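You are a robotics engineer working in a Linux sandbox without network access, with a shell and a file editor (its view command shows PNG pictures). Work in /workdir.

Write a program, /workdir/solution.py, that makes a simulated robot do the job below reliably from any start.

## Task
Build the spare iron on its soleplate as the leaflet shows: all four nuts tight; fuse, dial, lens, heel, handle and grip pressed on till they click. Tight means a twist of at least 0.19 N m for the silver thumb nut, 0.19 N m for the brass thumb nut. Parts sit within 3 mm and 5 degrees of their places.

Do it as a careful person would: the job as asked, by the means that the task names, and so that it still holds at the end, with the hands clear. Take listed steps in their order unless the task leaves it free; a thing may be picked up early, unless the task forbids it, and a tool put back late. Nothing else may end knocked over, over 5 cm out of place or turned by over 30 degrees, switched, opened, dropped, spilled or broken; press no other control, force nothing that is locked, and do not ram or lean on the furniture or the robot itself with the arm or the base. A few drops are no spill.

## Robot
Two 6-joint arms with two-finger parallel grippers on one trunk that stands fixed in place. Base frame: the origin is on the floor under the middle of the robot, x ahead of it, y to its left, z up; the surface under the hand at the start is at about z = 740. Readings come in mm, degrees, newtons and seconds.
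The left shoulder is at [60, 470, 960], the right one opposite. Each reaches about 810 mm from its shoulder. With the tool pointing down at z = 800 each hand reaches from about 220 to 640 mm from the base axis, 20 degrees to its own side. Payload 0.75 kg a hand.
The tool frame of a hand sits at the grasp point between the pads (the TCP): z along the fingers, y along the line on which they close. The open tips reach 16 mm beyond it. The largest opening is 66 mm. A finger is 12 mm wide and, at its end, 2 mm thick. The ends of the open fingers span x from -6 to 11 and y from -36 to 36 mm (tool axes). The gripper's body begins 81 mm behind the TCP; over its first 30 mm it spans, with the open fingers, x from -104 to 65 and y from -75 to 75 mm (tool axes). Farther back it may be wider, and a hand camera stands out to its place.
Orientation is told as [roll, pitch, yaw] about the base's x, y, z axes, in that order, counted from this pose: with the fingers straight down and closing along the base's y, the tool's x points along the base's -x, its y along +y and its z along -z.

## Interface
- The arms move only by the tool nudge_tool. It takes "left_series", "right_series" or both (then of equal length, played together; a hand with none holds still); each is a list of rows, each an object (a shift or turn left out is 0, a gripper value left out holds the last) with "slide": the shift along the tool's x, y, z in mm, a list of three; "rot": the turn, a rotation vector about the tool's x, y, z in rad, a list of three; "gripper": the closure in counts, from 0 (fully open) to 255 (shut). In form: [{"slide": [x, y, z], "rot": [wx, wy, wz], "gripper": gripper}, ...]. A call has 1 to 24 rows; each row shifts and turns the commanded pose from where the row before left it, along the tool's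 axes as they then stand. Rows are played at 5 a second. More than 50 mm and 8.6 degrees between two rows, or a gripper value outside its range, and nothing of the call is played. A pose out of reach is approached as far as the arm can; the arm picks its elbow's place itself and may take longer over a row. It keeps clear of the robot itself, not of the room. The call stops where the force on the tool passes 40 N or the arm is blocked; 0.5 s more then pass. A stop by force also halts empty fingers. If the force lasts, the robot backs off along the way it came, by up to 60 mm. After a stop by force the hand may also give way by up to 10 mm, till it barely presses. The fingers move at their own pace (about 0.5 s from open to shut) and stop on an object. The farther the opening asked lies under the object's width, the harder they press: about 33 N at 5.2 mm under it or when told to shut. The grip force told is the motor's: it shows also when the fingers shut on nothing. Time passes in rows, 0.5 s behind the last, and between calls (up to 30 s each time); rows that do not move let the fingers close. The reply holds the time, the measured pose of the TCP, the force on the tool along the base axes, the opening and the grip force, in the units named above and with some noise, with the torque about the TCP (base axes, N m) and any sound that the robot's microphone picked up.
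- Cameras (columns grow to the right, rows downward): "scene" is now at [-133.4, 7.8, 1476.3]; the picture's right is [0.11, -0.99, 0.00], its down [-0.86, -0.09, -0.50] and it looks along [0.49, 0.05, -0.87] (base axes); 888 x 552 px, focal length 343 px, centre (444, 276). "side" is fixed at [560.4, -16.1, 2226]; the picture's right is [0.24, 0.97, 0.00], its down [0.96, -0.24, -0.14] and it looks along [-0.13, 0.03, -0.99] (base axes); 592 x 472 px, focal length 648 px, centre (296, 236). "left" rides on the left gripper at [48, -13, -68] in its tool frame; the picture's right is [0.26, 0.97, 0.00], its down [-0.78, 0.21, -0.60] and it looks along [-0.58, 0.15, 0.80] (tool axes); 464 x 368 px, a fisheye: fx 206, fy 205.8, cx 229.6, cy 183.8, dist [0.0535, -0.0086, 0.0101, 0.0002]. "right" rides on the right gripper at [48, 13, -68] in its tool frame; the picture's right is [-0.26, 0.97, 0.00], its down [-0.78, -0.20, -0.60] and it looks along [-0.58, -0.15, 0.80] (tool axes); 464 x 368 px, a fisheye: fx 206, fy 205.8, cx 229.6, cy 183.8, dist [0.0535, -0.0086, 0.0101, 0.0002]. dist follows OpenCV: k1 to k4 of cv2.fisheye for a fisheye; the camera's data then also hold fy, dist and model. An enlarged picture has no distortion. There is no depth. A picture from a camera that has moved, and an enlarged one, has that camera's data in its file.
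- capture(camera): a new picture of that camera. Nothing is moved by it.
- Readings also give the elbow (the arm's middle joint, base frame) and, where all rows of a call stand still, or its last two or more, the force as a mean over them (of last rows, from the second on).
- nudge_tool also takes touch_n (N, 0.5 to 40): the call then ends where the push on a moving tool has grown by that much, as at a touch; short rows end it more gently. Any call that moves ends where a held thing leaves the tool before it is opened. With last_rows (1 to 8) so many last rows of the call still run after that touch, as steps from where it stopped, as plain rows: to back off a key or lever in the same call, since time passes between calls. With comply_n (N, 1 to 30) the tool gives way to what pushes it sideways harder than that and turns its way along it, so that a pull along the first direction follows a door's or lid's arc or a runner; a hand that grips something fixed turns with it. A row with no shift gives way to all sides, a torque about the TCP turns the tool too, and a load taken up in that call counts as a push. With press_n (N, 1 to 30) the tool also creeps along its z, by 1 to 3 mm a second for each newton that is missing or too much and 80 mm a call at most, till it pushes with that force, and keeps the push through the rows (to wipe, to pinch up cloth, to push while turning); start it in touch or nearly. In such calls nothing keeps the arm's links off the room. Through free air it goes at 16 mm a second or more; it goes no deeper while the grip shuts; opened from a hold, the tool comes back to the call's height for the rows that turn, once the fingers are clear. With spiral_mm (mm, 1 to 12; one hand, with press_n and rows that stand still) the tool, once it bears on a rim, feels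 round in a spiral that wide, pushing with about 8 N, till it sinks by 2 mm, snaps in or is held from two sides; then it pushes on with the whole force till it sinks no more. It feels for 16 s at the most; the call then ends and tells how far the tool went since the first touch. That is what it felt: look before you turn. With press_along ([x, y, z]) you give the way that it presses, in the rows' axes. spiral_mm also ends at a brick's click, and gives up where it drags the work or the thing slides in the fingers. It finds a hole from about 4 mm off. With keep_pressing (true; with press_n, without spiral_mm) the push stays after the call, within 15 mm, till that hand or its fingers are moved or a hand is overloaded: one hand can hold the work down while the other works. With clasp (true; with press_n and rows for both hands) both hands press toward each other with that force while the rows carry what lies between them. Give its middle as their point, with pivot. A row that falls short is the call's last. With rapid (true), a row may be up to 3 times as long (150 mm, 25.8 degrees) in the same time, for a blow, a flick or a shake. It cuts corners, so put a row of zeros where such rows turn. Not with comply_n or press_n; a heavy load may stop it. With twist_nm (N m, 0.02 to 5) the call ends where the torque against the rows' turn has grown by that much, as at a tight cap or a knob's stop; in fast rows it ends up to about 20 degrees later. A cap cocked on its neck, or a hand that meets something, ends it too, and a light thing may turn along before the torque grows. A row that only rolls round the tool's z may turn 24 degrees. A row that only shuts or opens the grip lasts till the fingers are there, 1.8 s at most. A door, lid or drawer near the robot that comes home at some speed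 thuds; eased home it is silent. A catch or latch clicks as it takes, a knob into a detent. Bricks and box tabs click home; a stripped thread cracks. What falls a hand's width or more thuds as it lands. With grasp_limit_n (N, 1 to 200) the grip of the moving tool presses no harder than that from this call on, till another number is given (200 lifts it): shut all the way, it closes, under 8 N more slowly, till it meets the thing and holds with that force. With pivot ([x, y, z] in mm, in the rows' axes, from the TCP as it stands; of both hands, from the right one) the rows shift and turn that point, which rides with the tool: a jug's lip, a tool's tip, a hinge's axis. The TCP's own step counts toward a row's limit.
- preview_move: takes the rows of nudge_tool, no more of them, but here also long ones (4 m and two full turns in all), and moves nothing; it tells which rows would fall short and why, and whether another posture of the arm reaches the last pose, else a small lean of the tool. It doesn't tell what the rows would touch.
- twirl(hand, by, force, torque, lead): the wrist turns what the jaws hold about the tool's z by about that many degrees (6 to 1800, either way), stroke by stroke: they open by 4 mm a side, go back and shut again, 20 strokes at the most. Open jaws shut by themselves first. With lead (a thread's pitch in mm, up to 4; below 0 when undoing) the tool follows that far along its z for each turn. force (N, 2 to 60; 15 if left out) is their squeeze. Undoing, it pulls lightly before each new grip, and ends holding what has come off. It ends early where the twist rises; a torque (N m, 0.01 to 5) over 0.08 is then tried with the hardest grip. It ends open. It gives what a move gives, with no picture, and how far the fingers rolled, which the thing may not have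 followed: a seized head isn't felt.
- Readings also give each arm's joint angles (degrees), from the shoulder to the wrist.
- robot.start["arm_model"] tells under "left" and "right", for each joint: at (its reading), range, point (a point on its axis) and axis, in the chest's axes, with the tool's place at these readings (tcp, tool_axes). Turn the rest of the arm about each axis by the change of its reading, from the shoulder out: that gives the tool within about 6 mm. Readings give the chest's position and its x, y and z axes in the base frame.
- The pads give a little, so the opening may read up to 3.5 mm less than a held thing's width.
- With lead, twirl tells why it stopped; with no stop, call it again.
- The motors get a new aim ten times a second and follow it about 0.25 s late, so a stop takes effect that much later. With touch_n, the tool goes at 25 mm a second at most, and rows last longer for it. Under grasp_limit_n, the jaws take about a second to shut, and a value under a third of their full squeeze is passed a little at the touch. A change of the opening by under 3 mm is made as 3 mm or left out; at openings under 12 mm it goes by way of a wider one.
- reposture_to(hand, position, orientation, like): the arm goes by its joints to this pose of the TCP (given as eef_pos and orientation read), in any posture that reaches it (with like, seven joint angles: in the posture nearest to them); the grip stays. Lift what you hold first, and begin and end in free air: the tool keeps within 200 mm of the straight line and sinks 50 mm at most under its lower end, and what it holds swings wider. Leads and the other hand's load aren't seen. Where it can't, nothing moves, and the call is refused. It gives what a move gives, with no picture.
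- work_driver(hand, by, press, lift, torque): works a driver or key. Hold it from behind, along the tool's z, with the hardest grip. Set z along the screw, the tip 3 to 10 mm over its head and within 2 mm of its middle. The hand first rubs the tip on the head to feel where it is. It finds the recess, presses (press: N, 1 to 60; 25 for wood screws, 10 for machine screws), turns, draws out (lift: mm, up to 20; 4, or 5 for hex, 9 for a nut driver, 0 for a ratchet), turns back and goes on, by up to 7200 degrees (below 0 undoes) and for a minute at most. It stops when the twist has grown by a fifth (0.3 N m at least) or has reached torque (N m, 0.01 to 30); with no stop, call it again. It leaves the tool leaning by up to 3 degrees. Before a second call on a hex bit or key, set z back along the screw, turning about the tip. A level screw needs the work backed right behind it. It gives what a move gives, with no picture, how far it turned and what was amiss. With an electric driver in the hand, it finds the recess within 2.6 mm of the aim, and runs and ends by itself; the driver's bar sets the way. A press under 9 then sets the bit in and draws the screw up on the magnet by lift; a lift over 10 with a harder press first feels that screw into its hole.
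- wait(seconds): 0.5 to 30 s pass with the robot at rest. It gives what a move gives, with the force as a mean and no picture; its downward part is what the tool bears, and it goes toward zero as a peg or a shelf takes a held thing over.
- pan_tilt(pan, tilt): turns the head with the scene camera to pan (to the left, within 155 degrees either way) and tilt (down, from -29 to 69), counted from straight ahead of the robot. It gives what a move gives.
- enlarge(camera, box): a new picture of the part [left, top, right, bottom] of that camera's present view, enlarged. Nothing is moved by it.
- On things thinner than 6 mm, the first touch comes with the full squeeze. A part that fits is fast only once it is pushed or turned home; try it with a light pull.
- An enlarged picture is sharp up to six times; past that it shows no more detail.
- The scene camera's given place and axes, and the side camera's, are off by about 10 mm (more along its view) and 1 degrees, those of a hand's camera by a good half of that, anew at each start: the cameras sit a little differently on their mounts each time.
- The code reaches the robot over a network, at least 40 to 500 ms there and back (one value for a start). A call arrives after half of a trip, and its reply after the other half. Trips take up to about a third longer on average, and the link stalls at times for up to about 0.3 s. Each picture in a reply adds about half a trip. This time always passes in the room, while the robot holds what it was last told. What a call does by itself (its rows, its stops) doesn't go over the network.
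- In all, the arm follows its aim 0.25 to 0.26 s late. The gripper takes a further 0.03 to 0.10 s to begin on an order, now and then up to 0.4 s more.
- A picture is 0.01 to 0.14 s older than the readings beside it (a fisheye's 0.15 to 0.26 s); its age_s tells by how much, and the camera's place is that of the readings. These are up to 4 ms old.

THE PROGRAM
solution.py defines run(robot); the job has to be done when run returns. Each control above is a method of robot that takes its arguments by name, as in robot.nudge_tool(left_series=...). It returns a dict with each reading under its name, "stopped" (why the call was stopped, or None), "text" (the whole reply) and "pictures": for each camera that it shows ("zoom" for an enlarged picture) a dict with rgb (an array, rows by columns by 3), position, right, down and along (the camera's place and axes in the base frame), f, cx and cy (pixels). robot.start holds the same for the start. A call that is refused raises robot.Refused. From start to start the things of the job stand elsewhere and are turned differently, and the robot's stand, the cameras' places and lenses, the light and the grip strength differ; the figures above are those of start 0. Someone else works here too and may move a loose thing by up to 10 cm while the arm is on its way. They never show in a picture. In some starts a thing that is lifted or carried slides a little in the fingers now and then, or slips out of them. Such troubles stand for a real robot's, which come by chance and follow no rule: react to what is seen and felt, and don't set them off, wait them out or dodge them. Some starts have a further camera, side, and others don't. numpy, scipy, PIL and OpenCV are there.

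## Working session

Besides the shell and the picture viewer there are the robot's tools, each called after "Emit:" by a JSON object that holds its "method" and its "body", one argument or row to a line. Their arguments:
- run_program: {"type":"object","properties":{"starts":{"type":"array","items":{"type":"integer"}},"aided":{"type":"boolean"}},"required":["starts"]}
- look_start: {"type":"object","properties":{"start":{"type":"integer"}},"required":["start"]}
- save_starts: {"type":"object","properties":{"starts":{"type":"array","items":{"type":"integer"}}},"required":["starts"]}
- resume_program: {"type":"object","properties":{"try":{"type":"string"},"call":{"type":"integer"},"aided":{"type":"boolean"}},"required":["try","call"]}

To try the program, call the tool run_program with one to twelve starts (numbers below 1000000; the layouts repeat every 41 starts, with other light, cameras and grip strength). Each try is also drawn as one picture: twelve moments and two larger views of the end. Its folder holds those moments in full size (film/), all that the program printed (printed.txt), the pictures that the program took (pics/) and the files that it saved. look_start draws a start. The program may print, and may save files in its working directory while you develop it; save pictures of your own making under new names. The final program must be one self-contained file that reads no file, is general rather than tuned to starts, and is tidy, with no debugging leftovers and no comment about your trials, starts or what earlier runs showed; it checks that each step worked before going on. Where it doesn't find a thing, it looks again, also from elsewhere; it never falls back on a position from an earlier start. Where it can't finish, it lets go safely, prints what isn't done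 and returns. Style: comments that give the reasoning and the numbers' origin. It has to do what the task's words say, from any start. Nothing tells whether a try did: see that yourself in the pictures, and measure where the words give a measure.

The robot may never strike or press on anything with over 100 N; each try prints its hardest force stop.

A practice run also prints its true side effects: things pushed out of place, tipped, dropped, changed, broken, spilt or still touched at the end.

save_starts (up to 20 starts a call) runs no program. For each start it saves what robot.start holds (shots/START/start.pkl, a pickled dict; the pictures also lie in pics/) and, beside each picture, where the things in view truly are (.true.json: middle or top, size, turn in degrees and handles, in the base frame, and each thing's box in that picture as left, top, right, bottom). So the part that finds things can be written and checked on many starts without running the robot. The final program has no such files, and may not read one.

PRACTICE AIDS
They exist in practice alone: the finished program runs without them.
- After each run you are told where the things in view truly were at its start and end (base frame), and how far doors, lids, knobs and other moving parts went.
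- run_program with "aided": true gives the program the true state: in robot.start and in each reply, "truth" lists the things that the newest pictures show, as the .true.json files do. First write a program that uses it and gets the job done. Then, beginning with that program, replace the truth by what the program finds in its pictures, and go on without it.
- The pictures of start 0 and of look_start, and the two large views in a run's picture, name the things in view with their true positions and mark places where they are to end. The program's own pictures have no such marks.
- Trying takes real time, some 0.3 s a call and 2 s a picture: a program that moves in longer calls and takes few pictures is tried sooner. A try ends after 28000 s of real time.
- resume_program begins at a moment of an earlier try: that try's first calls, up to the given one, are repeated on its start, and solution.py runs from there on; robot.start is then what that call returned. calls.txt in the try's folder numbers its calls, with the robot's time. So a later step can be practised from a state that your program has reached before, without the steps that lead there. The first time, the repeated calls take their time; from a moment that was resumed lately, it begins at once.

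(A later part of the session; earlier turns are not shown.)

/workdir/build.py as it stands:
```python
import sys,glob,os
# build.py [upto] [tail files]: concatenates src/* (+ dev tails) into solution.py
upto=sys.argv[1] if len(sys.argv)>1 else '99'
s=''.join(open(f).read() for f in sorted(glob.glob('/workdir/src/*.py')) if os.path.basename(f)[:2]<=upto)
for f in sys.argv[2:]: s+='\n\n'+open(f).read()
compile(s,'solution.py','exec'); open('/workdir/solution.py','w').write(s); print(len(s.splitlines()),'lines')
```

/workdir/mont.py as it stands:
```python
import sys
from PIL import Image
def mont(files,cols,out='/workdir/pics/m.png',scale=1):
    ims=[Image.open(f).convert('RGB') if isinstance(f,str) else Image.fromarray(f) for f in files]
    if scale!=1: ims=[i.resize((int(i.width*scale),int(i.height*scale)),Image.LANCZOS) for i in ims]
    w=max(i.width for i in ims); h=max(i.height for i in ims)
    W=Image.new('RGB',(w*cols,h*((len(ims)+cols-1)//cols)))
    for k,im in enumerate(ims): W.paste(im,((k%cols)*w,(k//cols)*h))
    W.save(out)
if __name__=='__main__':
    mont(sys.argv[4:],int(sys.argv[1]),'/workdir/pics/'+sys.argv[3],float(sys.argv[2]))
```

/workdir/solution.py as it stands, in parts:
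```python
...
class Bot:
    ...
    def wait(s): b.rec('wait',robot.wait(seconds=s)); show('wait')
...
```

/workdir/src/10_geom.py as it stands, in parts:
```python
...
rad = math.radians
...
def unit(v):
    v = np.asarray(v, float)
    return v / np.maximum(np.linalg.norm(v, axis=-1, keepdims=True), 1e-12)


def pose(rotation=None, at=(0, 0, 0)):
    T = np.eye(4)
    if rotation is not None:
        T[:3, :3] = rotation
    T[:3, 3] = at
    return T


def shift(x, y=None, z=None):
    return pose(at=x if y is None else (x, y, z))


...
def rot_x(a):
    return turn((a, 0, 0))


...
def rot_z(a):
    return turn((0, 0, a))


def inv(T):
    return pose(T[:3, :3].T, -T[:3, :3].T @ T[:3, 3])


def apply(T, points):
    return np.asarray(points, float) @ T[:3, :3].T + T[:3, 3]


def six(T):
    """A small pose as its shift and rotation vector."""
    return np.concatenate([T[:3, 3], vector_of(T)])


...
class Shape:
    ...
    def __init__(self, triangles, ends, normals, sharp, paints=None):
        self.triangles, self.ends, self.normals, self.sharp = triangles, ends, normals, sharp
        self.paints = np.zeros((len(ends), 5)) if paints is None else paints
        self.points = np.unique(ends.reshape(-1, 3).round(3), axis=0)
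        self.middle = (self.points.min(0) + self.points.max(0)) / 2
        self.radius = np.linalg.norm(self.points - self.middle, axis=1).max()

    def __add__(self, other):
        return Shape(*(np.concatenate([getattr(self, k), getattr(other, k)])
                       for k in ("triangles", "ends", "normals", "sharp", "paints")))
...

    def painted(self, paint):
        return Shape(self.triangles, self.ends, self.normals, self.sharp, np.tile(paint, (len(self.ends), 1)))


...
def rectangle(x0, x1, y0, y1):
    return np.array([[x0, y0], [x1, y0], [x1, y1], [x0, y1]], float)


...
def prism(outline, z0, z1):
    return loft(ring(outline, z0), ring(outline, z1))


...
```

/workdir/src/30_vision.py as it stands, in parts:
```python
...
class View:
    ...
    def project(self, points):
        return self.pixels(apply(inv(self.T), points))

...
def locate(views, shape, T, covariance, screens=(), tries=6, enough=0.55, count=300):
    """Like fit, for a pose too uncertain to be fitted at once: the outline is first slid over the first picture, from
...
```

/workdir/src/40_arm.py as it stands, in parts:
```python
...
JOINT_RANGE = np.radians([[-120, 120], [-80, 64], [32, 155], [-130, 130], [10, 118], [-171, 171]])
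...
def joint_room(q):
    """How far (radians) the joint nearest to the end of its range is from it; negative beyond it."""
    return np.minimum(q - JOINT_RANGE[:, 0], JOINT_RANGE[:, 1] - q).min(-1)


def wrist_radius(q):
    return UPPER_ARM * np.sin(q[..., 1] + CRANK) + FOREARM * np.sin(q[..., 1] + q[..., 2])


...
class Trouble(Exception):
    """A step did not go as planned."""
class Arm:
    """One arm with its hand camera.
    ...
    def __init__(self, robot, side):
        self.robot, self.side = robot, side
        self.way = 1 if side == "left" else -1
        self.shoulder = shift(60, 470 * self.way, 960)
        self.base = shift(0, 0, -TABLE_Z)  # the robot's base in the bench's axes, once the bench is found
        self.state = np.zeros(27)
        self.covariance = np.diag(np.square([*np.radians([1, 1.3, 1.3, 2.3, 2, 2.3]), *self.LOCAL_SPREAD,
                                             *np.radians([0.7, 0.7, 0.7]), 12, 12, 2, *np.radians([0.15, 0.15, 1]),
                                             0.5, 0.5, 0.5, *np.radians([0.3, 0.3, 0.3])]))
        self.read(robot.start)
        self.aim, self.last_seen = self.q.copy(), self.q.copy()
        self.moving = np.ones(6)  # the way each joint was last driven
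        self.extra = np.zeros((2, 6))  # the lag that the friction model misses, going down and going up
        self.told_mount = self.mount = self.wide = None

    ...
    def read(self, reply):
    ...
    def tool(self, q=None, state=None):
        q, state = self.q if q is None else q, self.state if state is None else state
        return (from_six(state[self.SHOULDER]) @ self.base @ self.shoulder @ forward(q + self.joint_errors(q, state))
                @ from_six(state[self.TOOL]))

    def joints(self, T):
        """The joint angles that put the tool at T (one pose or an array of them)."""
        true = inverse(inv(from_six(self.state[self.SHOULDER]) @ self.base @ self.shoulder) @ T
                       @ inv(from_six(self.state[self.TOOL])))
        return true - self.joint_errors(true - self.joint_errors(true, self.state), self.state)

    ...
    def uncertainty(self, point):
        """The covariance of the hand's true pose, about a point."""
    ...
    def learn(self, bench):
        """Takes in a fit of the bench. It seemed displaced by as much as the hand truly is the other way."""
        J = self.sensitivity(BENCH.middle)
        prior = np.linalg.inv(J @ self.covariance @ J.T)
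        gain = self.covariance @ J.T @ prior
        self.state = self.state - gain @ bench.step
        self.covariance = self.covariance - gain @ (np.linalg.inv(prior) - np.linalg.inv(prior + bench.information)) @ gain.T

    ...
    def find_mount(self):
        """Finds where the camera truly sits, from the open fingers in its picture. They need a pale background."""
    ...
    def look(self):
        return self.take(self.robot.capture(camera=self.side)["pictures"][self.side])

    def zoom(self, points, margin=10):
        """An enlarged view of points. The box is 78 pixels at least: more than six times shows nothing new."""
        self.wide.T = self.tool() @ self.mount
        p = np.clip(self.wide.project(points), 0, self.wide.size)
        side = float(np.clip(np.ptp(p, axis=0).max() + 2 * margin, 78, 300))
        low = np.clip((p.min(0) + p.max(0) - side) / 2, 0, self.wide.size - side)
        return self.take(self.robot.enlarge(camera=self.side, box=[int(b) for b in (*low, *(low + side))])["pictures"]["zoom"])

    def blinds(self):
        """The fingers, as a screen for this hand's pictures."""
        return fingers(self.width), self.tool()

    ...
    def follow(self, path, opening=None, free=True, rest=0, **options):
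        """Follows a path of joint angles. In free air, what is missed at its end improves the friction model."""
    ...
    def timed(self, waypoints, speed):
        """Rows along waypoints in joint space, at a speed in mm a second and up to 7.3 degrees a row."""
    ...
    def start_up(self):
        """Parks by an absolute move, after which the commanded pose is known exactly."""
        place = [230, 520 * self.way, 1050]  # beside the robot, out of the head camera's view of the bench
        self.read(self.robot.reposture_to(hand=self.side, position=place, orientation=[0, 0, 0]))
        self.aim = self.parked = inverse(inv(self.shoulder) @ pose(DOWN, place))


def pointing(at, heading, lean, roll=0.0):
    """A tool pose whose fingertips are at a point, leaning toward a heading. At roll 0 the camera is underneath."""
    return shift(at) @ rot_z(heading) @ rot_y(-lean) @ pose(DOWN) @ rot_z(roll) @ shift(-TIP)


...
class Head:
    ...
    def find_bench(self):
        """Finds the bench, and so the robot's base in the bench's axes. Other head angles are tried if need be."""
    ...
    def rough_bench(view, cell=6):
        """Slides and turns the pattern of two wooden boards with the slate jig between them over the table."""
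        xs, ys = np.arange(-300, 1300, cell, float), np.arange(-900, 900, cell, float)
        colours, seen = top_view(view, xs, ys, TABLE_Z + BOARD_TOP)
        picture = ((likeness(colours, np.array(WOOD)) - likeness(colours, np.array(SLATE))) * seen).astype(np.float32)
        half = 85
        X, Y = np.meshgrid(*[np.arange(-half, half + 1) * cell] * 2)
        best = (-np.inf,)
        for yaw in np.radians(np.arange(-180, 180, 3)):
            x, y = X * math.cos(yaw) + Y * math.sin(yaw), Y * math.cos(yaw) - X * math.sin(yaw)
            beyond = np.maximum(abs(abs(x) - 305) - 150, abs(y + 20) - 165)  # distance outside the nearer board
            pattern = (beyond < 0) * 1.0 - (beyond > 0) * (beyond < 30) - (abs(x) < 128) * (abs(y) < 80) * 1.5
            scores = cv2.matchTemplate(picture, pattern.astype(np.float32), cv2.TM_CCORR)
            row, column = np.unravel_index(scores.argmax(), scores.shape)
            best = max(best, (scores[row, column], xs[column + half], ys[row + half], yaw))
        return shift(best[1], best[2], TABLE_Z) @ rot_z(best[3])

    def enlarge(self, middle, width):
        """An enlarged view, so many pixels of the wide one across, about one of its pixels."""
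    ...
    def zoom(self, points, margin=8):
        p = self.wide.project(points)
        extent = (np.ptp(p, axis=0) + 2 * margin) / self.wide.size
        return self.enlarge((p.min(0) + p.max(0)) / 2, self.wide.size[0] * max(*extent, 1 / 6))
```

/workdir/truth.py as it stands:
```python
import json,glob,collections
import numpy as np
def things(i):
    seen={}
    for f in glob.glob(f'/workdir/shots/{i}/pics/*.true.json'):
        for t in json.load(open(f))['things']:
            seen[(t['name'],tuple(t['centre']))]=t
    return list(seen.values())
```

View /workdir/pics/n1.png

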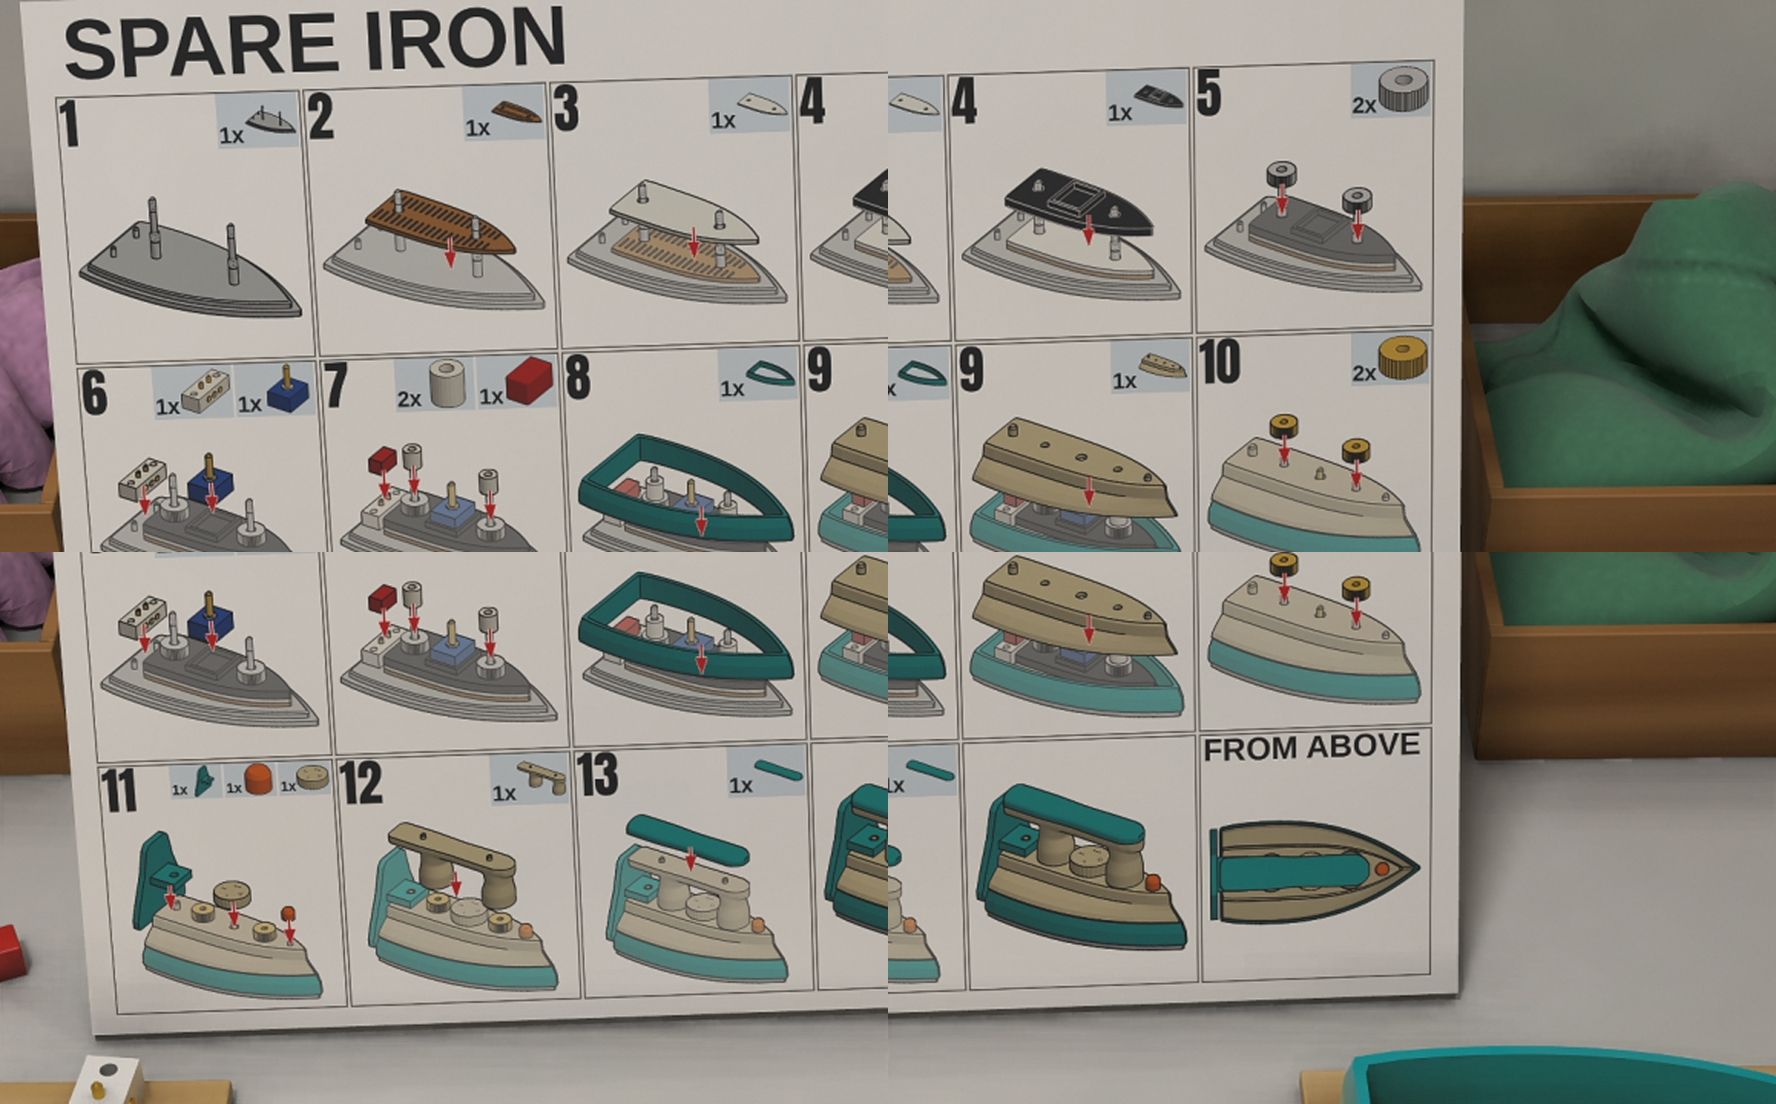

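View /workdir/pics/n2.png

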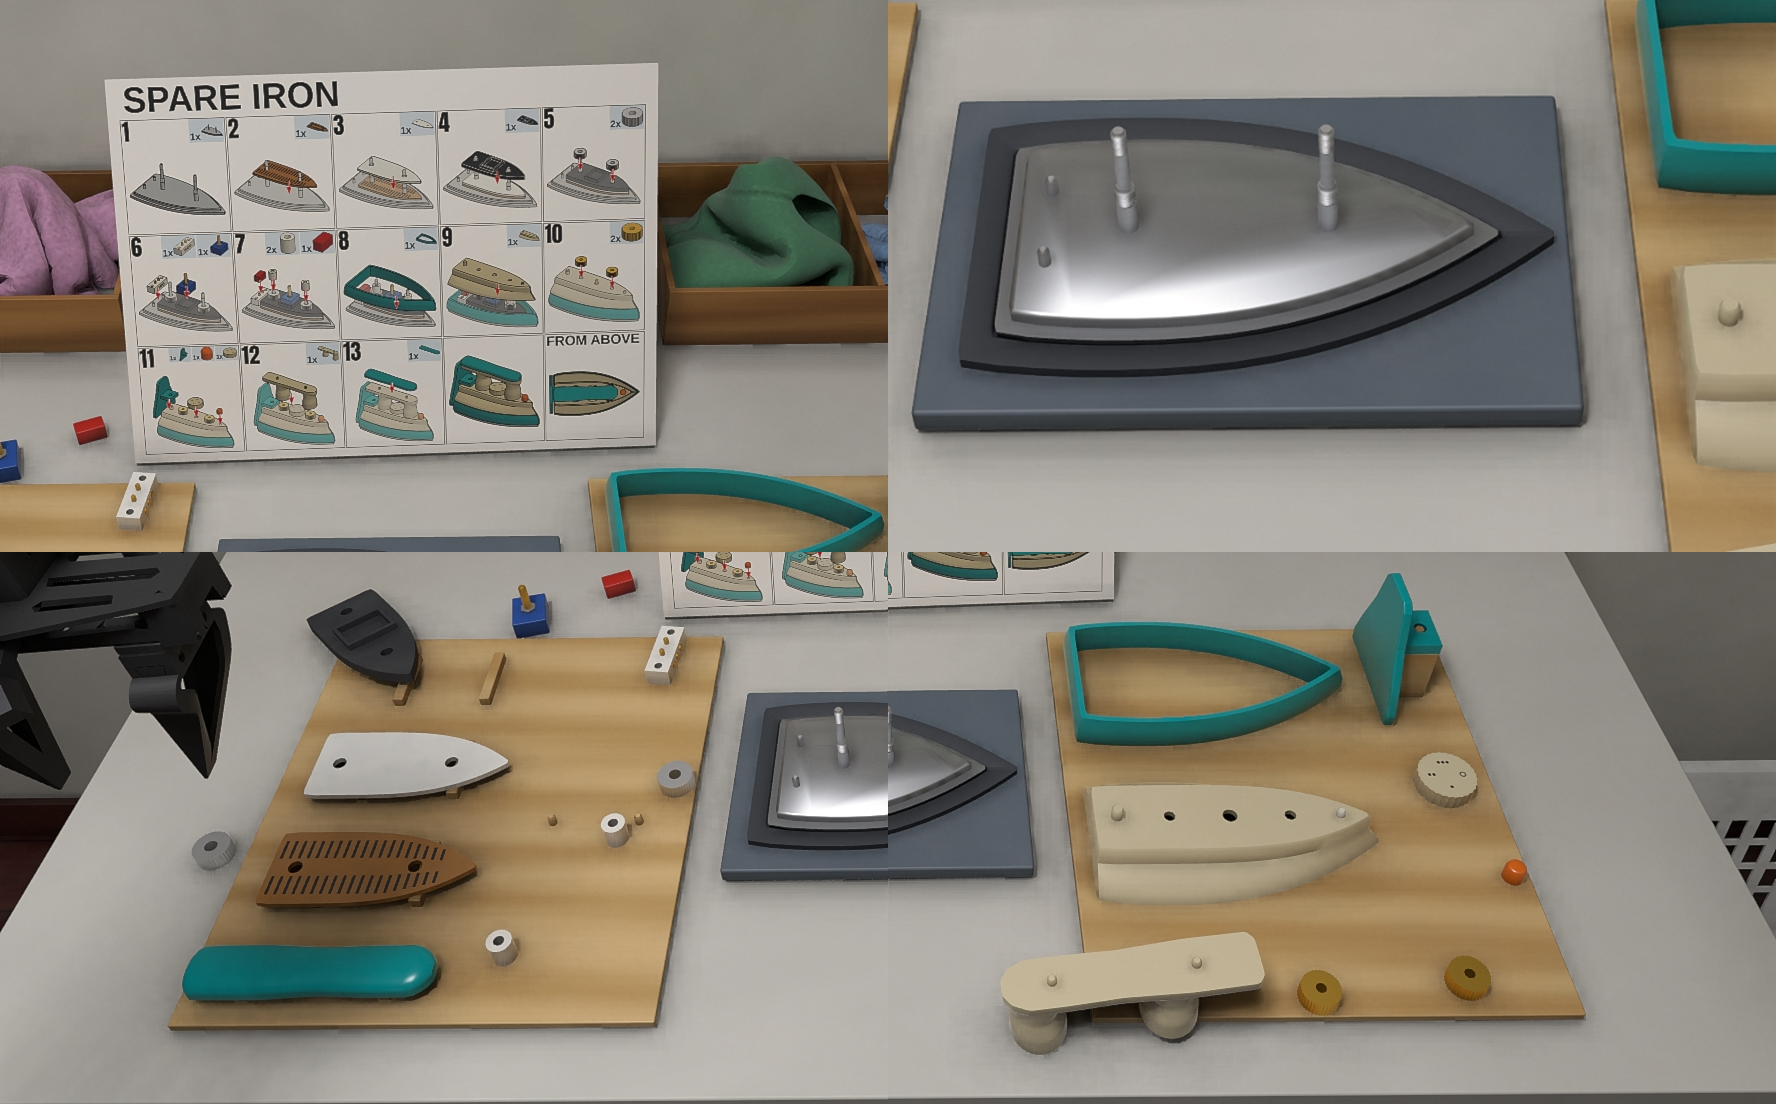

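```bash
cd /workdir && python3 -c "
import numpy,scipy,cv2,sys;print(numpy.__version__,scipy.__version__,cv2.__version__,sys.version)
from truth import things
for t in things(0): print(t)
" && python3 mont.py 2 1 n3.png runs/008_start0/pics/0{12,20,35,43}_zoom.png; free -m
```

```text
2.3.5 1.16.1 4.12.0 3.13.15 (main, Aug  5 2026, 12:25:43) [GCC 15.3.0]
{'name': 'brown heating element', 'centre': [402.0, 399.0, 758.0], 'size': [137.0, 56.0, 4.0], 'yaw': -90.0, 'tilt': 0, 'foot_top_z': [756.0, 760.0], 'box': [336, 160, 389, 192]}
{'name': 'white insulating plate', 'centre': [490.0, 399.0, 758.0], 'size': [137.0, 56.0, 4.0], 'yaw': -90.0, 'tilt': 0, 'foot_top_z': [756.0, 760.0], 'box': [327, 196, 354, 224]}
{'name': 'black pressure plate', 'centre': [616.0, 468.0, 758.0], 'size': [137.0, 56.0, 14.0], 'yaw': -137.0, 'tilt': 9, 'foot_top_z': [740.0, 777.0]}
{'name': 'white spacer', 'centre': [342.0, 298.0, 756.0], 'size': [16.0, 16.0, 17.0], 'yaw': -132.0, 'tilt': 0, 'foot_top_z': [748.0, 765.0], 'box': [333, 125, 345, 138]}
{'name': 'white spacer', 'centre': [432.0, 243.0, 756.0], 'size': [16.0, 16.0, 17.0], 'yaw': 146.0, 'tilt': 0, 'foot_top_z': [748.0, 765.0], 'box': [286, 159, 296, 171]}
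{'name': 'blue thermostat', 'centre': [650.0, 353.0, 760.0], 'size': [26.0, 32.0, 41.0], 'yaw': 104.0, 'tilt': 0, 'foot_top_z': [740.0, 781.0], 'box': [283, 240, 296, 257]}
{'name': 'white terminal block', 'centre': [598.0, 235.0, 758.0], 'size': [18.0, 48.0, 20.0], 'yaw': -96.0, 'tilt': 0, 'foot_top_z': [748.0, 768.0], 'box': [246, 215, 263, 234]}
{'name': 'teal skirt', 'centre': [560.0, -228.0, 760.0], 'size': [204.0, 106.0, 25.0], 'yaw': -90.0, 'tilt': 0, 'foot_top_z': [748.0, 773.0], 'box': [82, 175, 99, 188]}
{'name': 'cream hood', 'centre': [424.0, -225.0, 767.0], 'size': [196.0, 99.0, 38.0], 'yaw': -90.0, 'tilt': 0, 'foot_top_z': [748.0, 786.0], 'box': [17, 62, 108, 133]}
{'name': 'silver thumb nut', 'centre': [426.0, 520.0, 745.0], 'size': [25.0, 25.0, 11.0], 'yaw': -102.0, 'tilt': 0, 'foot_top_z': [740.0, 751.0], 'box': [381, 189, 393, 199]}
{'name': 'silver thumb nut', 'centre': [478.0, 209.0, 753.0], 'size': [25.0, 25.0, 11.0], 'yaw': 37.0, 'tilt': 0, 'foot_top_z': [748.0, 759.0], 'box': [259, 172, 272, 185]}
{'name': 'red fuse', 'centre': [687.0, 290.0, 747.0], 'size': [14.0, 24.0, 14.0], 'yaw': 23.0, 'tilt': 0, 'foot_top_z': [740.0, 754.0], 'box': [257, 246, 266, 253]}
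{'name': 'brass thumb nut', 'centre': [317.0, -348.0, 753.0], 'size': [25.0, 25.0, 11.0], 'yaw': 31.0, 'tilt': 0, 'foot_top_z': [748.0, 759.0], 'box': [8, 28, 29, 53]}
{'name': 'brass thumb nut', 'centre': [308.0, -255.0, 753.0], 'size': [25.0, 25.0, 11.0], 'yaw': -27.0, 'tilt': 0, 'foot_top_z': [748.0, 759.0], 'box': [39, 28, 53, 47]}
{'name': 'heat dial', 'centre': [470.0, -380.0, 754.0], 'size': [40.0, 40.0, 12.0], 'yaw': -90.0, 'tilt': 0, 'foot_top_z': [748.0, 760.0], 'box': [4, 97, 23, 122]}
{'name': 'orange lamp lens', 'centre': [394.0, -403.0, 754.0], 'size': [14.0, 14.0, 13.0], 'yaw': -134.0, 'tilt': 0, 'foot_top_z': [748.0, 761.0], 'box': [-1, 70, 10, 82]}
               total        used        free      shared  buff/cache   available
Mem:            3984         334        3656          13         212        3649
Swap:              0           0           0
```

View /workdir/pics/n3.png

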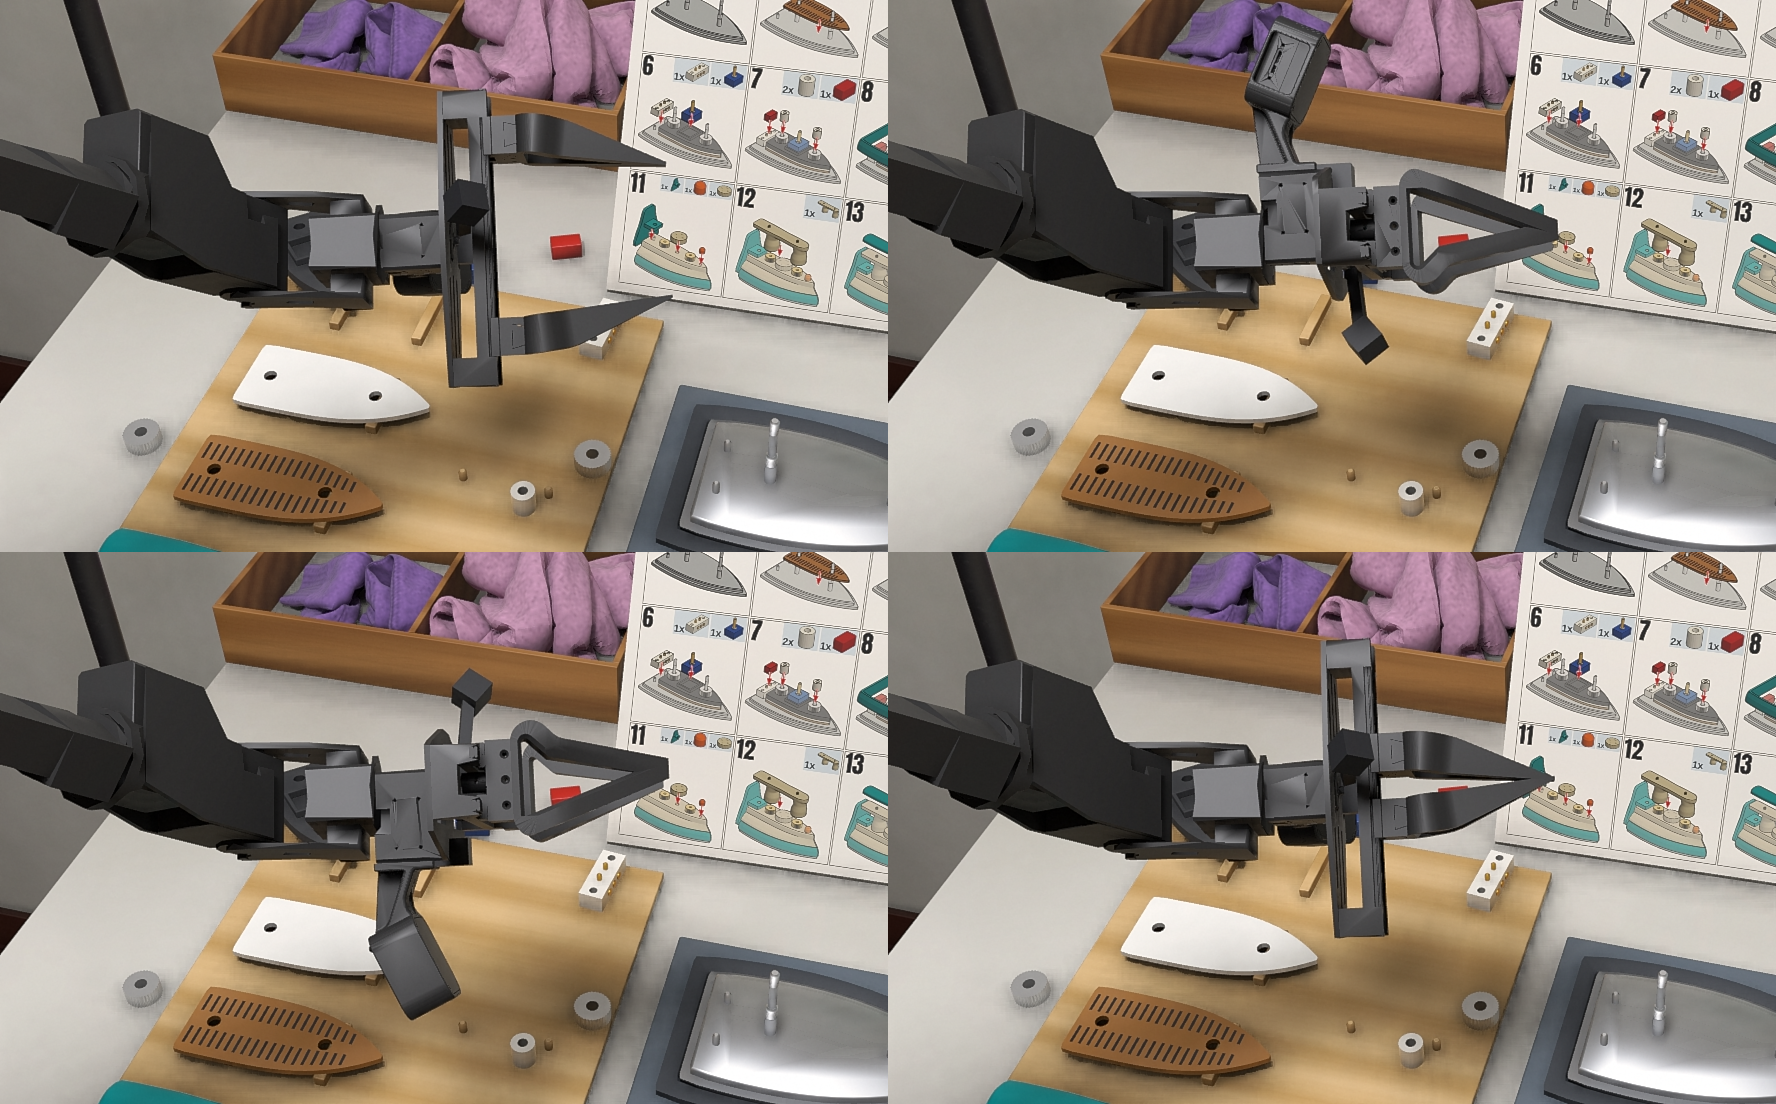

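```bash
cd /workdir && cat > src/50_room.py <<'EOF'


# ---------------------------------------------------------------------------------------------------------------------
# Keeping clear of things
# ---------------------------------------------------------------------------------------------------------------------

def box(x0, x1, y0, y1, z0, z1):
    return prism(rectangle(x0, x1, y0, y1), z0, z1)


def near_and_far(shape):
    """A finger's points: close-set near its tip, sparse behind."""
    near, far = shape.cloud(2.0), shape.cloud(7.0)
    return near[near[:, 2] > -10], far[far[:, 2] <= -10]


FINGER_POINTS = [near_and_far(shape) for shape in FINGERS]
# The rail, the camera, the housing opposite it, the motor and the wrist, from the task's figures and from pictures.
BODY_POINTS = np.vstack([shape.cloud(14.0) for shape in (
    box(-19, 19, -75, 75, -99, -72), box(35, 66, -28, 28, -92, -58), box(-104, -45, -23, 23, -135, -83),
    box(-45, 35, -30, 30, -140, -95), box(-38, 38, -35, 35, -235, -140))])


class Room:
    """A map of how high things stand on the table, in cells of 1 mm."""
    LOW, SIZE = np.array([-720, -330]), np.array([1440, 820])

    def __init__(self, items, heights=None):
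        self.heights = np.zeros(self.SIZE, np.float32) if heights is None else heights.copy()
        for shape, T in items:
            points = apply(T, shape.cloud(1.5 if shape.radius < 150 else 4.0))
            layer = np.zeros(self.SIZE, np.float32)
            np.maximum.at(layer, self.cells(points), points[:, 2])
            if shape.radius >= 150:
                layer = cv2.morphologyEx(layer, cv2.MORPH_CLOSE, np.ones((7, 7), np.uint8))
            np.maximum(self.heights, layer, out=self.heights)
        self.grown = {}

    def cells(self, points):
        return tuple(np.clip(np.rint(points[..., k] - self.LOW[k]).astype(np.intp), 0, self.SIZE[k] - 1) for k in (0, 1))

    def top(self, points, margin):
        """The greatest height within so many mm of each point."""
        if margin not in self.grown:
            form = cv2.MORPH_ELLIPSE if margin < 7 else cv2.MORPH_RECT
            self.grown[margin] = cv2.dilate(self.heights, cv2.getStructuringElement(form, (2 * margin + 1,) * 2))
        return self.grown[margin][self.cells(points)]

    def gap(self, poses, points, margin):
        """For each pose, how far the lowest of the points stays above whatever is within the margin of it."""
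        W = np.swapaxes(poses[..., :3, :3].astype(np.float32) @ points.T.astype(np.float32), -1, -2) + poses[..., None, :3, 3]
        return (W[..., 2] - self.top(W, margin)).min(-1)

    def hand_gap(self, poses, width, margin=2):
        """The same for the hand. Parts behind the fingertips are less well known and get more room."""
        gaps = [self.gap(poses, BODY_POINTS, max(margin, 8)) - 5]
        for (near, far), way in zip(FINGER_POINTS, (1, -1)):
            out = np.array([0, way * width / 2, 0])
            gaps += [self.gap(poses, near + out, margin), self.gap(poses, far + out, max(margin, 3)) - 2]
        return np.min(gaps, 0)


def raised(arm, q, level):
    """The joint angles with the fingertips lifted to a level by the shoulder, an arc that is always within reach."""
    q = q.copy()
    for _ in range(3):
        rise = max(level - apply(arm.tool(q), TIP)[2], 0) / max(wrist_radius(q), 250)
        q[[1, 4]] += -rise, rise * math.cos(q[3])
        q = np.clip(q, *JOINT_RANGE.T)
    return q


def travel(arm, goal, room, load=None, opening=None, speed=230):
    """Goes by the joints to the goal's angles, as low as is safe. load holds a carried thing's points (tool's axes)."""
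    def gaps(waypoints):
        poses = arm.tool(arm.timed(waypoints, 60))
        found = room.hand_gap(poses, OPEN, 12) if load is None else np.minimum(room.hand_gap(poses, arm.width, 12),
                                                                              room.gap(poses, load, 12))
        # The ends may be nearer to things than the way between them.
        return found - np.minimum(20, np.maximum(np.linspace(found[0], found[0] + 4 * len(found), len(found)).clip(max=20) *
                                                 0 + np.minimum(found[0], found[-1]), -1e9))

    best = (-np.inf,)
    for level in (0, 80, 110, 140, 180, 230, 290):
        waypoints = [arm.q, raised(arm, arm.q, level), raised(arm, goal, level), goal]
        poses = arm.tool(arm.timed(waypoints, 60))
        gaps = room.hand_gap(poses, OPEN if load is None else arm.width, 8)
        if load is not None:
            gaps = np.minimum(gaps, room.gap(poses, load, 8))
        # Near its ends the way may come as close to things as the ends themselves do.
        tips = poses[:, :3, 3]
        wanted = np.minimum.reduce([gaps[end] + 0.4 * np.linalg.norm(tips - tips[end], axis=1) for end in (0, -1)]).clip(max=25)
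        spare = (gaps - wanted).min()
        if spare > best[0] + 1:
            best = spare, waypoints
        if spare > -1:
            break
    if arm.follow(arm.timed(best[1], speed), opening):
        raise Trouble("the arm met something on its way")


def stances(arm, point, distance, leans=(0, 15, 30, 42), below=rad(8)):
    """Tool poses from which the camera sees a point at a distance, just under the fingertips, and their joint angles."""
    sight = apply(arm.mount @ rot_x(-below), (0, 0, distance))
    poses = np.array([pointing((0, 0, 0), rad(heading), rad(lean), rad(roll)) for lean in leans
                      for heading in range(0, 360, 15) for roll in ((0, 90, 180, 270) if lean else (0,))])
    poses[:, :3, 3] = point - poses[:, :3, :3] @ sight
    q = arm.joints(poses)
    within = joint_room(q) > 0
    return poses[within], q[within]
EOF
python3 - <<'EOF'
import re
p='/workdir/src/50_room.py'; s=open(p).read()
a=s.index('    def gaps(waypoints):'); b=s.index('    best = (-np.inf,)')
s=s[:a]+s[b:]
open(p,'w').write(s)
p='/workdir/src/10_geom.py'; s=open(p).read()
s=s.replace('''        self.radius = np.linalg.norm(self.points - self.middle, axis=1).max()

''','''        self.radius = np.linalg.norm(self.points - self.middle, axis=1).max()
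        self.clouds = {}

''')
s=s.replace('''    def painted(self, paint):''','''    def cloud(self, spacing):
        """Points all over the surface, about that far apart."""
        if spacing not in self.clouds:
            points = [self.points]
            for a, b, c in self.triangles:
                n, m = (math.ceil(length / spacing * 1.5) + 1 for length in (
                    max(np.linalg.norm(b - a), np.linalg.norm(c - a)), np.linalg.norm(c - b)))
                points.append((a + np.linspace(0, 1, n)[:, None, None] * (np.linspace(b, c, m) - a)).reshape(-1, 3))
            points = np.vstack(points)
            cells = np.rint(points / spacing).astype(np.int64) @ [1 << 40, 1 << 20, 1]
            self.clouds[spacing] = points[np.unique(cells, return_index=True)[1]].astype(np.float32)
        return self.clouds[spacing]

    def painted(self, paint):''')
open(p,'w').write(s)
p='/workdir/src/40_arm.py'; s=open(p).read()
s=s.replace("12, 12, 2, *np.radians([0.15, 0.15, 1])","16, 16, 2, *np.radians([0.15, 0.15, 1])")
open(p,'w').write(s)
EOF
cat > dev/common.py <<'EOF'
import os,pickle,time
np.set_printoptions(suppress=True,precision=2,linewidth=200)
START=int(os.getcwd().split('start')[-1]) if 'start' in os.getcwd() else -1
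LOG=[]
def keep(tag,v,**k):
    ok,buf=cv2.imencode('.png',v.rgb)
    LOG.append(dict(tag=tag,png=buf,T=v.T.copy(),f=v.f,centre=v.centre,dist=v.dist,gains=v.gains,q=getattr(v,'q',None),**k))
def save():
    pickle.dump(LOG,open('log.pkl','wb'))
EOF
cat > dev/e5.py <<'EOF'
CLOSE={0:None}
def run(robot):
    try: collect(robot)
    finally: save()
def collect(robot):
    t0=time.time(); c0=time.process_time()
    arms=[Arm(robot,s) for s in ('left','right')]
    for a in arms: a.start_up()
    head=Head(robot); head.find_bench(); keep('scene',head.wide,base=head.base)
    truth={}
    def note(r):
        for t in r.get('truth',[]) if isinstance(r.get('truth'),list) else r.get('truth',{}).get('things',[]): truth[(t['name'],tuple(t['centre']))]=t
    note(robot.start); note(robot.capture(camera='scene'))
    LOG.append(dict(tag='truth',things=list(truth.values())))
    for Y in (-110,150):
        for X in (-450,-150,150,450):
            keep('tile',head.enlarge(head.wide.project(np.array([X,Y,0.])),148))
    items=[(BENCH,np.eye(4)),(box(-260,260,160,330,0,270),np.eye(4)),(box(-700,700,330,480,0,150),np.eye(4)),
           (box(350,470,20,160,0,135),np.eye(4)),(box(60,360,-240,-90,0,75),np.eye(4)),(box(-560,560,-250,260,0,45),np.eye(4))]
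    room=Room(items)
    for a in arms:
        a.base=head.base
        print(a.side,'mount',a.find_mount(),six(inv(a.told_mount)@a.mount)[:3])
        keep('mount',a.wide,side=a.side,mount=a.mount,told=a.told_mount)
        def visit(point,dist,want,gap=15):
            P,Q=stances(a,np.array(point,float),dist)
            ok=room.hand_gap(P,OPEN,8)>gap
            if not ok.any(): return False
            P,Q=P[ok],Q[ok]
            d=unit(np.array(point)-(P@a.mount)[:,:3,3])
            k=np.argmax(d@unit(want)-0.02*np.abs(Q-a.q).max(1))
            travel(a,Q[k],room); a.read(robot.wait(seconds=0.5)); a.missed=np.degrees(Q[k]-a.q)
            return True
        out=-a.base[:3,:3]@a.shoulder[:3,3]-a.base[:3,3]; h0=math.atan2(out[1],out[0])
        def D(dh,el): return np.array([math.cos(h0+rad(dh))*math.cos(rad(el)),math.sin(h0+rad(dh))*math.cos(rad(el)),-math.sin(rad(el))])
        def sight(tag):
            v=a.look(); before=a.tool()
            cov=a.uncertainty(BENCH.middle); v.T=a.tool()@a.mount
            f=locate([v],BENCH,np.eye(4),cov,[a.blinds()],6,count=500)
            good=f.support>0.42 and f.count>60 and f.surprise<40
            seen=inv(f.T)@v.T
            if good: a.learn(f)
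            v.T=a.tool()@a.mount
            keep(tag,v,side=a.side,seen=seen,good=good,width=a.width,moving=a.moving.copy())
            print('%s %s q'%(a.side[0],tag),np.degrees(a.q).round(0),'sup %.2f n%d sur %.0f'%(f.support,f.count,f.surprise),'tip',apply(a.tool(),TIP)-apply(before,TIP),'missed',a.missed)
        for dist,dh,el in ((280,0,45),(200,0,35),(200,50,40),(200,-50,40),(170,20,70),(170,-30,65),(150,0,30)):
            if visit((-25*a.way,0,40),dist,D(dh,el),30 if dist>250 else 15):
                sight('cal')
                if START in CLOSE and dist<250:
                    for pts in ([[-100,-50,20],[-100,50,20],[-40,0,85],[-40,50,20],[-40,-50,20]],[[20,0,85],[100,0,20],[20,45,20],[20,-45,20]]):
                        keep('jig',a.zoom(np.array(pts,float)),side=a.side,width=a.width)
        if START in CLOSE:
            things=[(t['name'],apply(a.base,t['centre']),max(t['size'])) for t in truth.values()]
            things+=[('grip',np.array([-365,-130,22.]),160),('heel',np.array([415,90,70.]),120),('handle',np.array([165,-180,35.]),165),('pegs',np.array([-220,-35,12.]),75)]
            done=set()
            for name,c,size in sorted(things,key=lambda t:t[1][1]):
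                if c[0]*a.way>0 or name in done or CLOSE[START] is not None and name not in CLOSE[START]: continue
                done.add(name)
                out=c-apply(a.base,a.shoulder[:3,3]); h0=math.atan2(out[1],out[0])
                for dh,el in ((-75,35),(0,30),(75,35),(0,85)):
                    if visit(c,150+0.3*size,D(dh,el),10):
                        v=a.look(); keep('wide',v,side=a.side,name=name,width=a.width)
                        v=a.zoom(c+np.array(list(itertools.product((-1,1),repeat=3)))*(size/2+4)*[.75,.75,min(.75,25/size)]); keep('part',v,side=a.side,name=name,width=a.width)
        LOG.append(dict(tag='state',side=a.side,state=a.state,base=a.base,extra=a.extra))
        print('state',np.degrees(a.state[:6]),np.degrees(a.state[12:15]),a.state[15:18],a.state[21:24])
        travel(a,a.parked,room)
    print('real %.0f cpu %.0f sim %.0f'%(time.time()-t0,time.process_time()-c0,a.reply['clock']))
EOF
export OMP_NUM_THREADS=1 OPENBLAS_NUM_THREADS=1; python3 build.py 99 dev/common.py dev/e5.py && python3 - <<'EOF'
import time,sys
t=time.time(); exec(open('/workdir/solution.py').read()); print(time.time()-t)
t=time.time(); room=Room([(BENCH,np.eye(4)),(box(-260,260,160,330,0,270),np.eye(4))]); print(time.time()-t, len(BODY_POINTS),[len(x) for x in FINGER_POINTS[0]])
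import pickle
class R: start=pickle.load(open('/workdir/shots/0/start.pkl','rb'))
a=Arm(R,'left'); a.base=inv(shift(480,39,740)@rot_z(rad(-90)))
u,_,vt=np.linalg.svd(np.array([[.256,.9667,0],[-.7758,.2054,-.5966],[-.5767,.1528,.8025]]).T); a.mount=pose(u@vt,(47.5,-12.6,-68.5))
t=time.time(); P,Q=stances(a,np.array([0,0,40.]),200); print(len(P),time.time()-t); g=room.hand_gap(P,66,8); print(time.time()-t,g.round(0))
a.follow=lambda path,o: print(len(path),a.tool(path)[:,:3,3].round(0))
t=time.time(); travel(a,Q[0],room); print(time.time()-t)
EOF
grep -n truth runs/006_start0/*.txt | head -3; python3 -c "
import pickle;t=pickle.load(open('/workdir/runs/006_start0/truth.pkl','rb'));print(type(t),str(t)[:300])"
```

```text
1099 lines
0.6806080341339111
0.10324382781982422 542 [327, 232]
123 0.015345096588134766
0.022412538528442383 [  64.   64.   73.   76.   81.   86.   88.   86.   76.   73.   73.   49.   83.   49.   64.   89.   46.   62.   83.   54.   64.   81.   59.   64.   81.   71.   56.   71.   64.   60.   64.   74.   88.
   81.   84.   81.   84.   81.   94.   51.   49.   55.   59.   67.   59.   69.   54.   77.   46.   81.   25. -147.   59.   75.   25.   45.   57.   85.   17.   45.   58.   85.   26.   47.   75.   34.
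   45.   67.   72.   42.   43.   76.   72.   42.   49.   79.   34.   61.   82.   61.   91.   61.   97.   61.   60.   57.   25.   65.   20.   71.    2.   57.   66.    2.   57.   76.   -6.   57.   76.
   10.   62.   64.   18.   27.   66.   64.   18.   32.   67.   64.   12.   45.   60.   45.   61.   45.  -20.   51.  -90.   51.   -5.   92.   59.]
14 [[ -64. -136.  264.]
 [ -64. -126.  252.]
 [ -64. -116.  240.]
 [ -64. -106.  228.]
 [ -65.  -96.  216.]
 [ -66.  -86.  204.]
 [ -68.  -76.  191.]
 [ -71.  -67.  179.]
 [ -73.  -58.  166.]
 [ -76.  -49.  153.]
 [ -80.  -40.  140.]
 [ -84.  -32.  127.]
 [ -87.  -26.  118.]
 [ -88.  -23.  114.]]
0.004599571228027344
<class 'list'> [{'name': 'brown heating element', 'centre': [402.0, 399.0, 758.0], 'size': [137.0, 56.0, 4.0], 'yaw': -90.0, 'tilt': 0, 'foot_top_z': [756.0, 760.0]}, {'name': 'white insulating plate', 'centre': [490.0, 399.0, 758.0], 'size': [137.0, 56.0, 4.0], 'yaw': -90.0, 'tilt': 0, 'foot_top_z': [756.0, 760.0
```

Emit:
{"method": "run_program", "body": {
  "starts": [0],
  "aided": true
}}

```text
start 0: the program ran to its end; ended at 366 s after 333 calls; force stops 0; side effects: none; picture: runs/010_start0/film.png
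truly, at the start (base frame, mm): brown heating element middle [402.0, 399.0, 758.0], turned -90.0 degrees; white insulating plate middle [490.0, 399.0, 758.0], turned -90.0 degrees; black pressure plate middle [616.0, 468.0, 758.0], turned -137.0 degrees; white spacer middle [342.0, 298.0, 756.0], turned -132.0 degrees; white spacer middle [432.0, 243.0, 756.0], turned 146.0 degrees; blue thermostat middle [650.0, 353.0, 760.0], turned 104.0 degrees; white terminal block middle [598.0, 235.0, 758.0], turned -96.0 degrees; teal skirt middle [560.0, -228.0, 760.0], turned -90.0 degrees; cream hood middle [424.0, -225.0, 767.0], turned -90.0 degrees; silver thumb nut middle [426.0, 520.0, 745.0], turned -102.0 degrees; silver thumb nut middle [478.0, 209.0, 753.0], turned 37.0 degrees; red fuse middle [687.0, 290.0, 747.0], turned 23.0 degrees; brass thumb nut middle [317.0, -348.0, 753.0], turned 31.0 degrees; brass thumb nut middle [308.0, -255.0, 753.0], turned -27.0 degrees; heat dial middle [470.0, -380.0, 754.0], turned -90.0 degrees; orange lamp lens middle [394.0, -403.0, 754.0], turned -134.0 degrees
truly, at the end (base frame, mm): brown heating element middle [402.0, 399.0, 758.0], turned -90.0 degrees; white insulating plate middle [490.0, 399.0, 758.0], turned -90.0 degrees; black pressure plate middle [616.0, 468.0, 758.0], turned -137.0 degrees; white spacer middle [342.0, 298.0, 756.0], turned -132.0 degrees; white spacer middle [432.0, 243.0, 756.0], turned 146.0 degrees; blue thermostat middle [650.0, 353.0, 760.0], turned 104.0 degrees; white terminal block middle [598.0, 235.0, 758.0], turned -96.0 degrees; teal skirt middle [560.0, -228.0, 760.0], turned -90.0 degrees; cream hood middle [424.0, -225.0, 767.0], turned -90.0 degrees; silver thumb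 nut middle [426.0, 520.0, 745.0], turned -102.0 degrees; silver thumb nut middle [478.0, 209.0, 753.0], turned 37.0 degrees; red fuse middle [687.0, 290.0, 747.0], turned 23.0 degrees; brass thumb nut middle [317.0, -348.0, 753.0], turned 31.0 degrees; brass thumb nut middle [308.0, -255.0, 753.0], turned -27.0 degrees; heat dial middle [470.0, -380.0, 754.0], turned -90.0 degrees; orange lamp lens middle [394.0, -403.0, 754.0], turned -134.0 degrees
left mount True [-1.67  7.86  0.18]
l cal q [-31.  22.  94. -33.  67.  13.] sup 0.67 n400 sur 5 tip [ 9.   23.16  8.24] missed [-0.13  0.06  0.1  -0.01 -0.02  0.08]
l cal q [-32.  31.  99. -51.  52.  21.] sup 0.66 n347 sur 0 tip [-0.69 -0.4  -0.84] missed [ 0.18 -0.02 -0.18 -0.07  0.3  -0.19]
l cal q [-52.  41.  68.   4.  72. -35.] sup 0.69 n329 sur 1 tip [-1.61  2.72  0.79] missed [ 0.15 -0.12  0.49 -0.02 -0.45 -0.01]
l cal q [-31.  60.  37. -18. 106.  44.] sup 0.67 n425 sur 1 tip [-0.85  0.01 -1.6 ] missed [ 0.14 -0.55  0.77  0.07 -0.32  0.64]
l cal q [-47.  56.  42.   8.  97.  15.] sup 0.72 n418 sur 0 tip [0.04 0.6  0.28] missed [ 0.04 -0.07 -0.25  0.02  0.6  -0.08]
l cal q [-46.  54.  46.  15.  92.  46.] sup 0.74 n469 sur 0 tip [-0.34  0.01 -0.14] missed [-0.09 -0.02  0.13 -0.23 -0.04 -0.4 ]
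l cal q [-47.  59.  39.  11.  96.  30.] sup 0.73 n424 sur 0 tip [ 0.15 -0.    0.02] missed [ 0.04  0.08 -0.11  0.34 -0.18  0.03]
state [ 1.    0.09 -0.42 -3.67 -0.51 -0.67] [ 0.   -0.22  0.29] [ 0.31 17.19 -0.13] [0.04 0.04 0.09]
right mount True [-4.29  3.72  2.46]
r cal q [38. 30. 80. 32. 69. -3.] sup 0.66 n398 sur 4 tip [ 4.25 21.84  3.97] missed [-0.04  0.05  0.08  0.34 -0.04 -0.1 ]
r cal q [ 36.  45.  70.  43.  70. -14.] sup 0.69 n374 sur 0 tip [ 0.55 -0.44 -0.81] missed [ 0.05 -0.11  0.31 -0.07 -0.12  0.01]
r cal q [ 44.  42.  68.  -7.  56. -75.] sup 0.65 n430 sur 1 tip [0.44 1.33 0.54] missed [-0.07  0.01 -0.05 -0.13  0.12  0.05]
r cal q [53. 39. 75. 15. 41. 56.] sup 0.70 n386 sur 1 tip [-0.08 -1.64  0.5 ] missed [ 0.07  0.11 -0.18 -0.69  0.1   0.26]
r cal q [ 59.  59.  41. -45.  73. -97.] sup 0.71 n264 sur 2 tip [-0.37  0.36  1.08] missed [-0.02 -0.4   0.8  -0.22 -0.1   0.35]
r cal q [ 59.  59.  42. -45.  72. -96.] sup 0.72 n260 sur 1 tip [-0.25  0.02  0.3 ] missed [-0.02 -0.61  0.27  0.12  0.04  0.03]
r cal q [ 49.  61.  36.  -3.  85. -27.] sup 0.65 n439 sur 0 tip [-0.08 -0.29  0.18] missed [ 0.01  0.25 -0.3   0.15  0.42 -0.49]
state [-0.67  0.47 -1.02  2.39 -0.53  0.73] [ 0.11 -0.05  0.31] [10.33 14.58 -1.1 ] [ 0.26 -0.21 -0.05]
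real 446 cpu 8 sim 366
```

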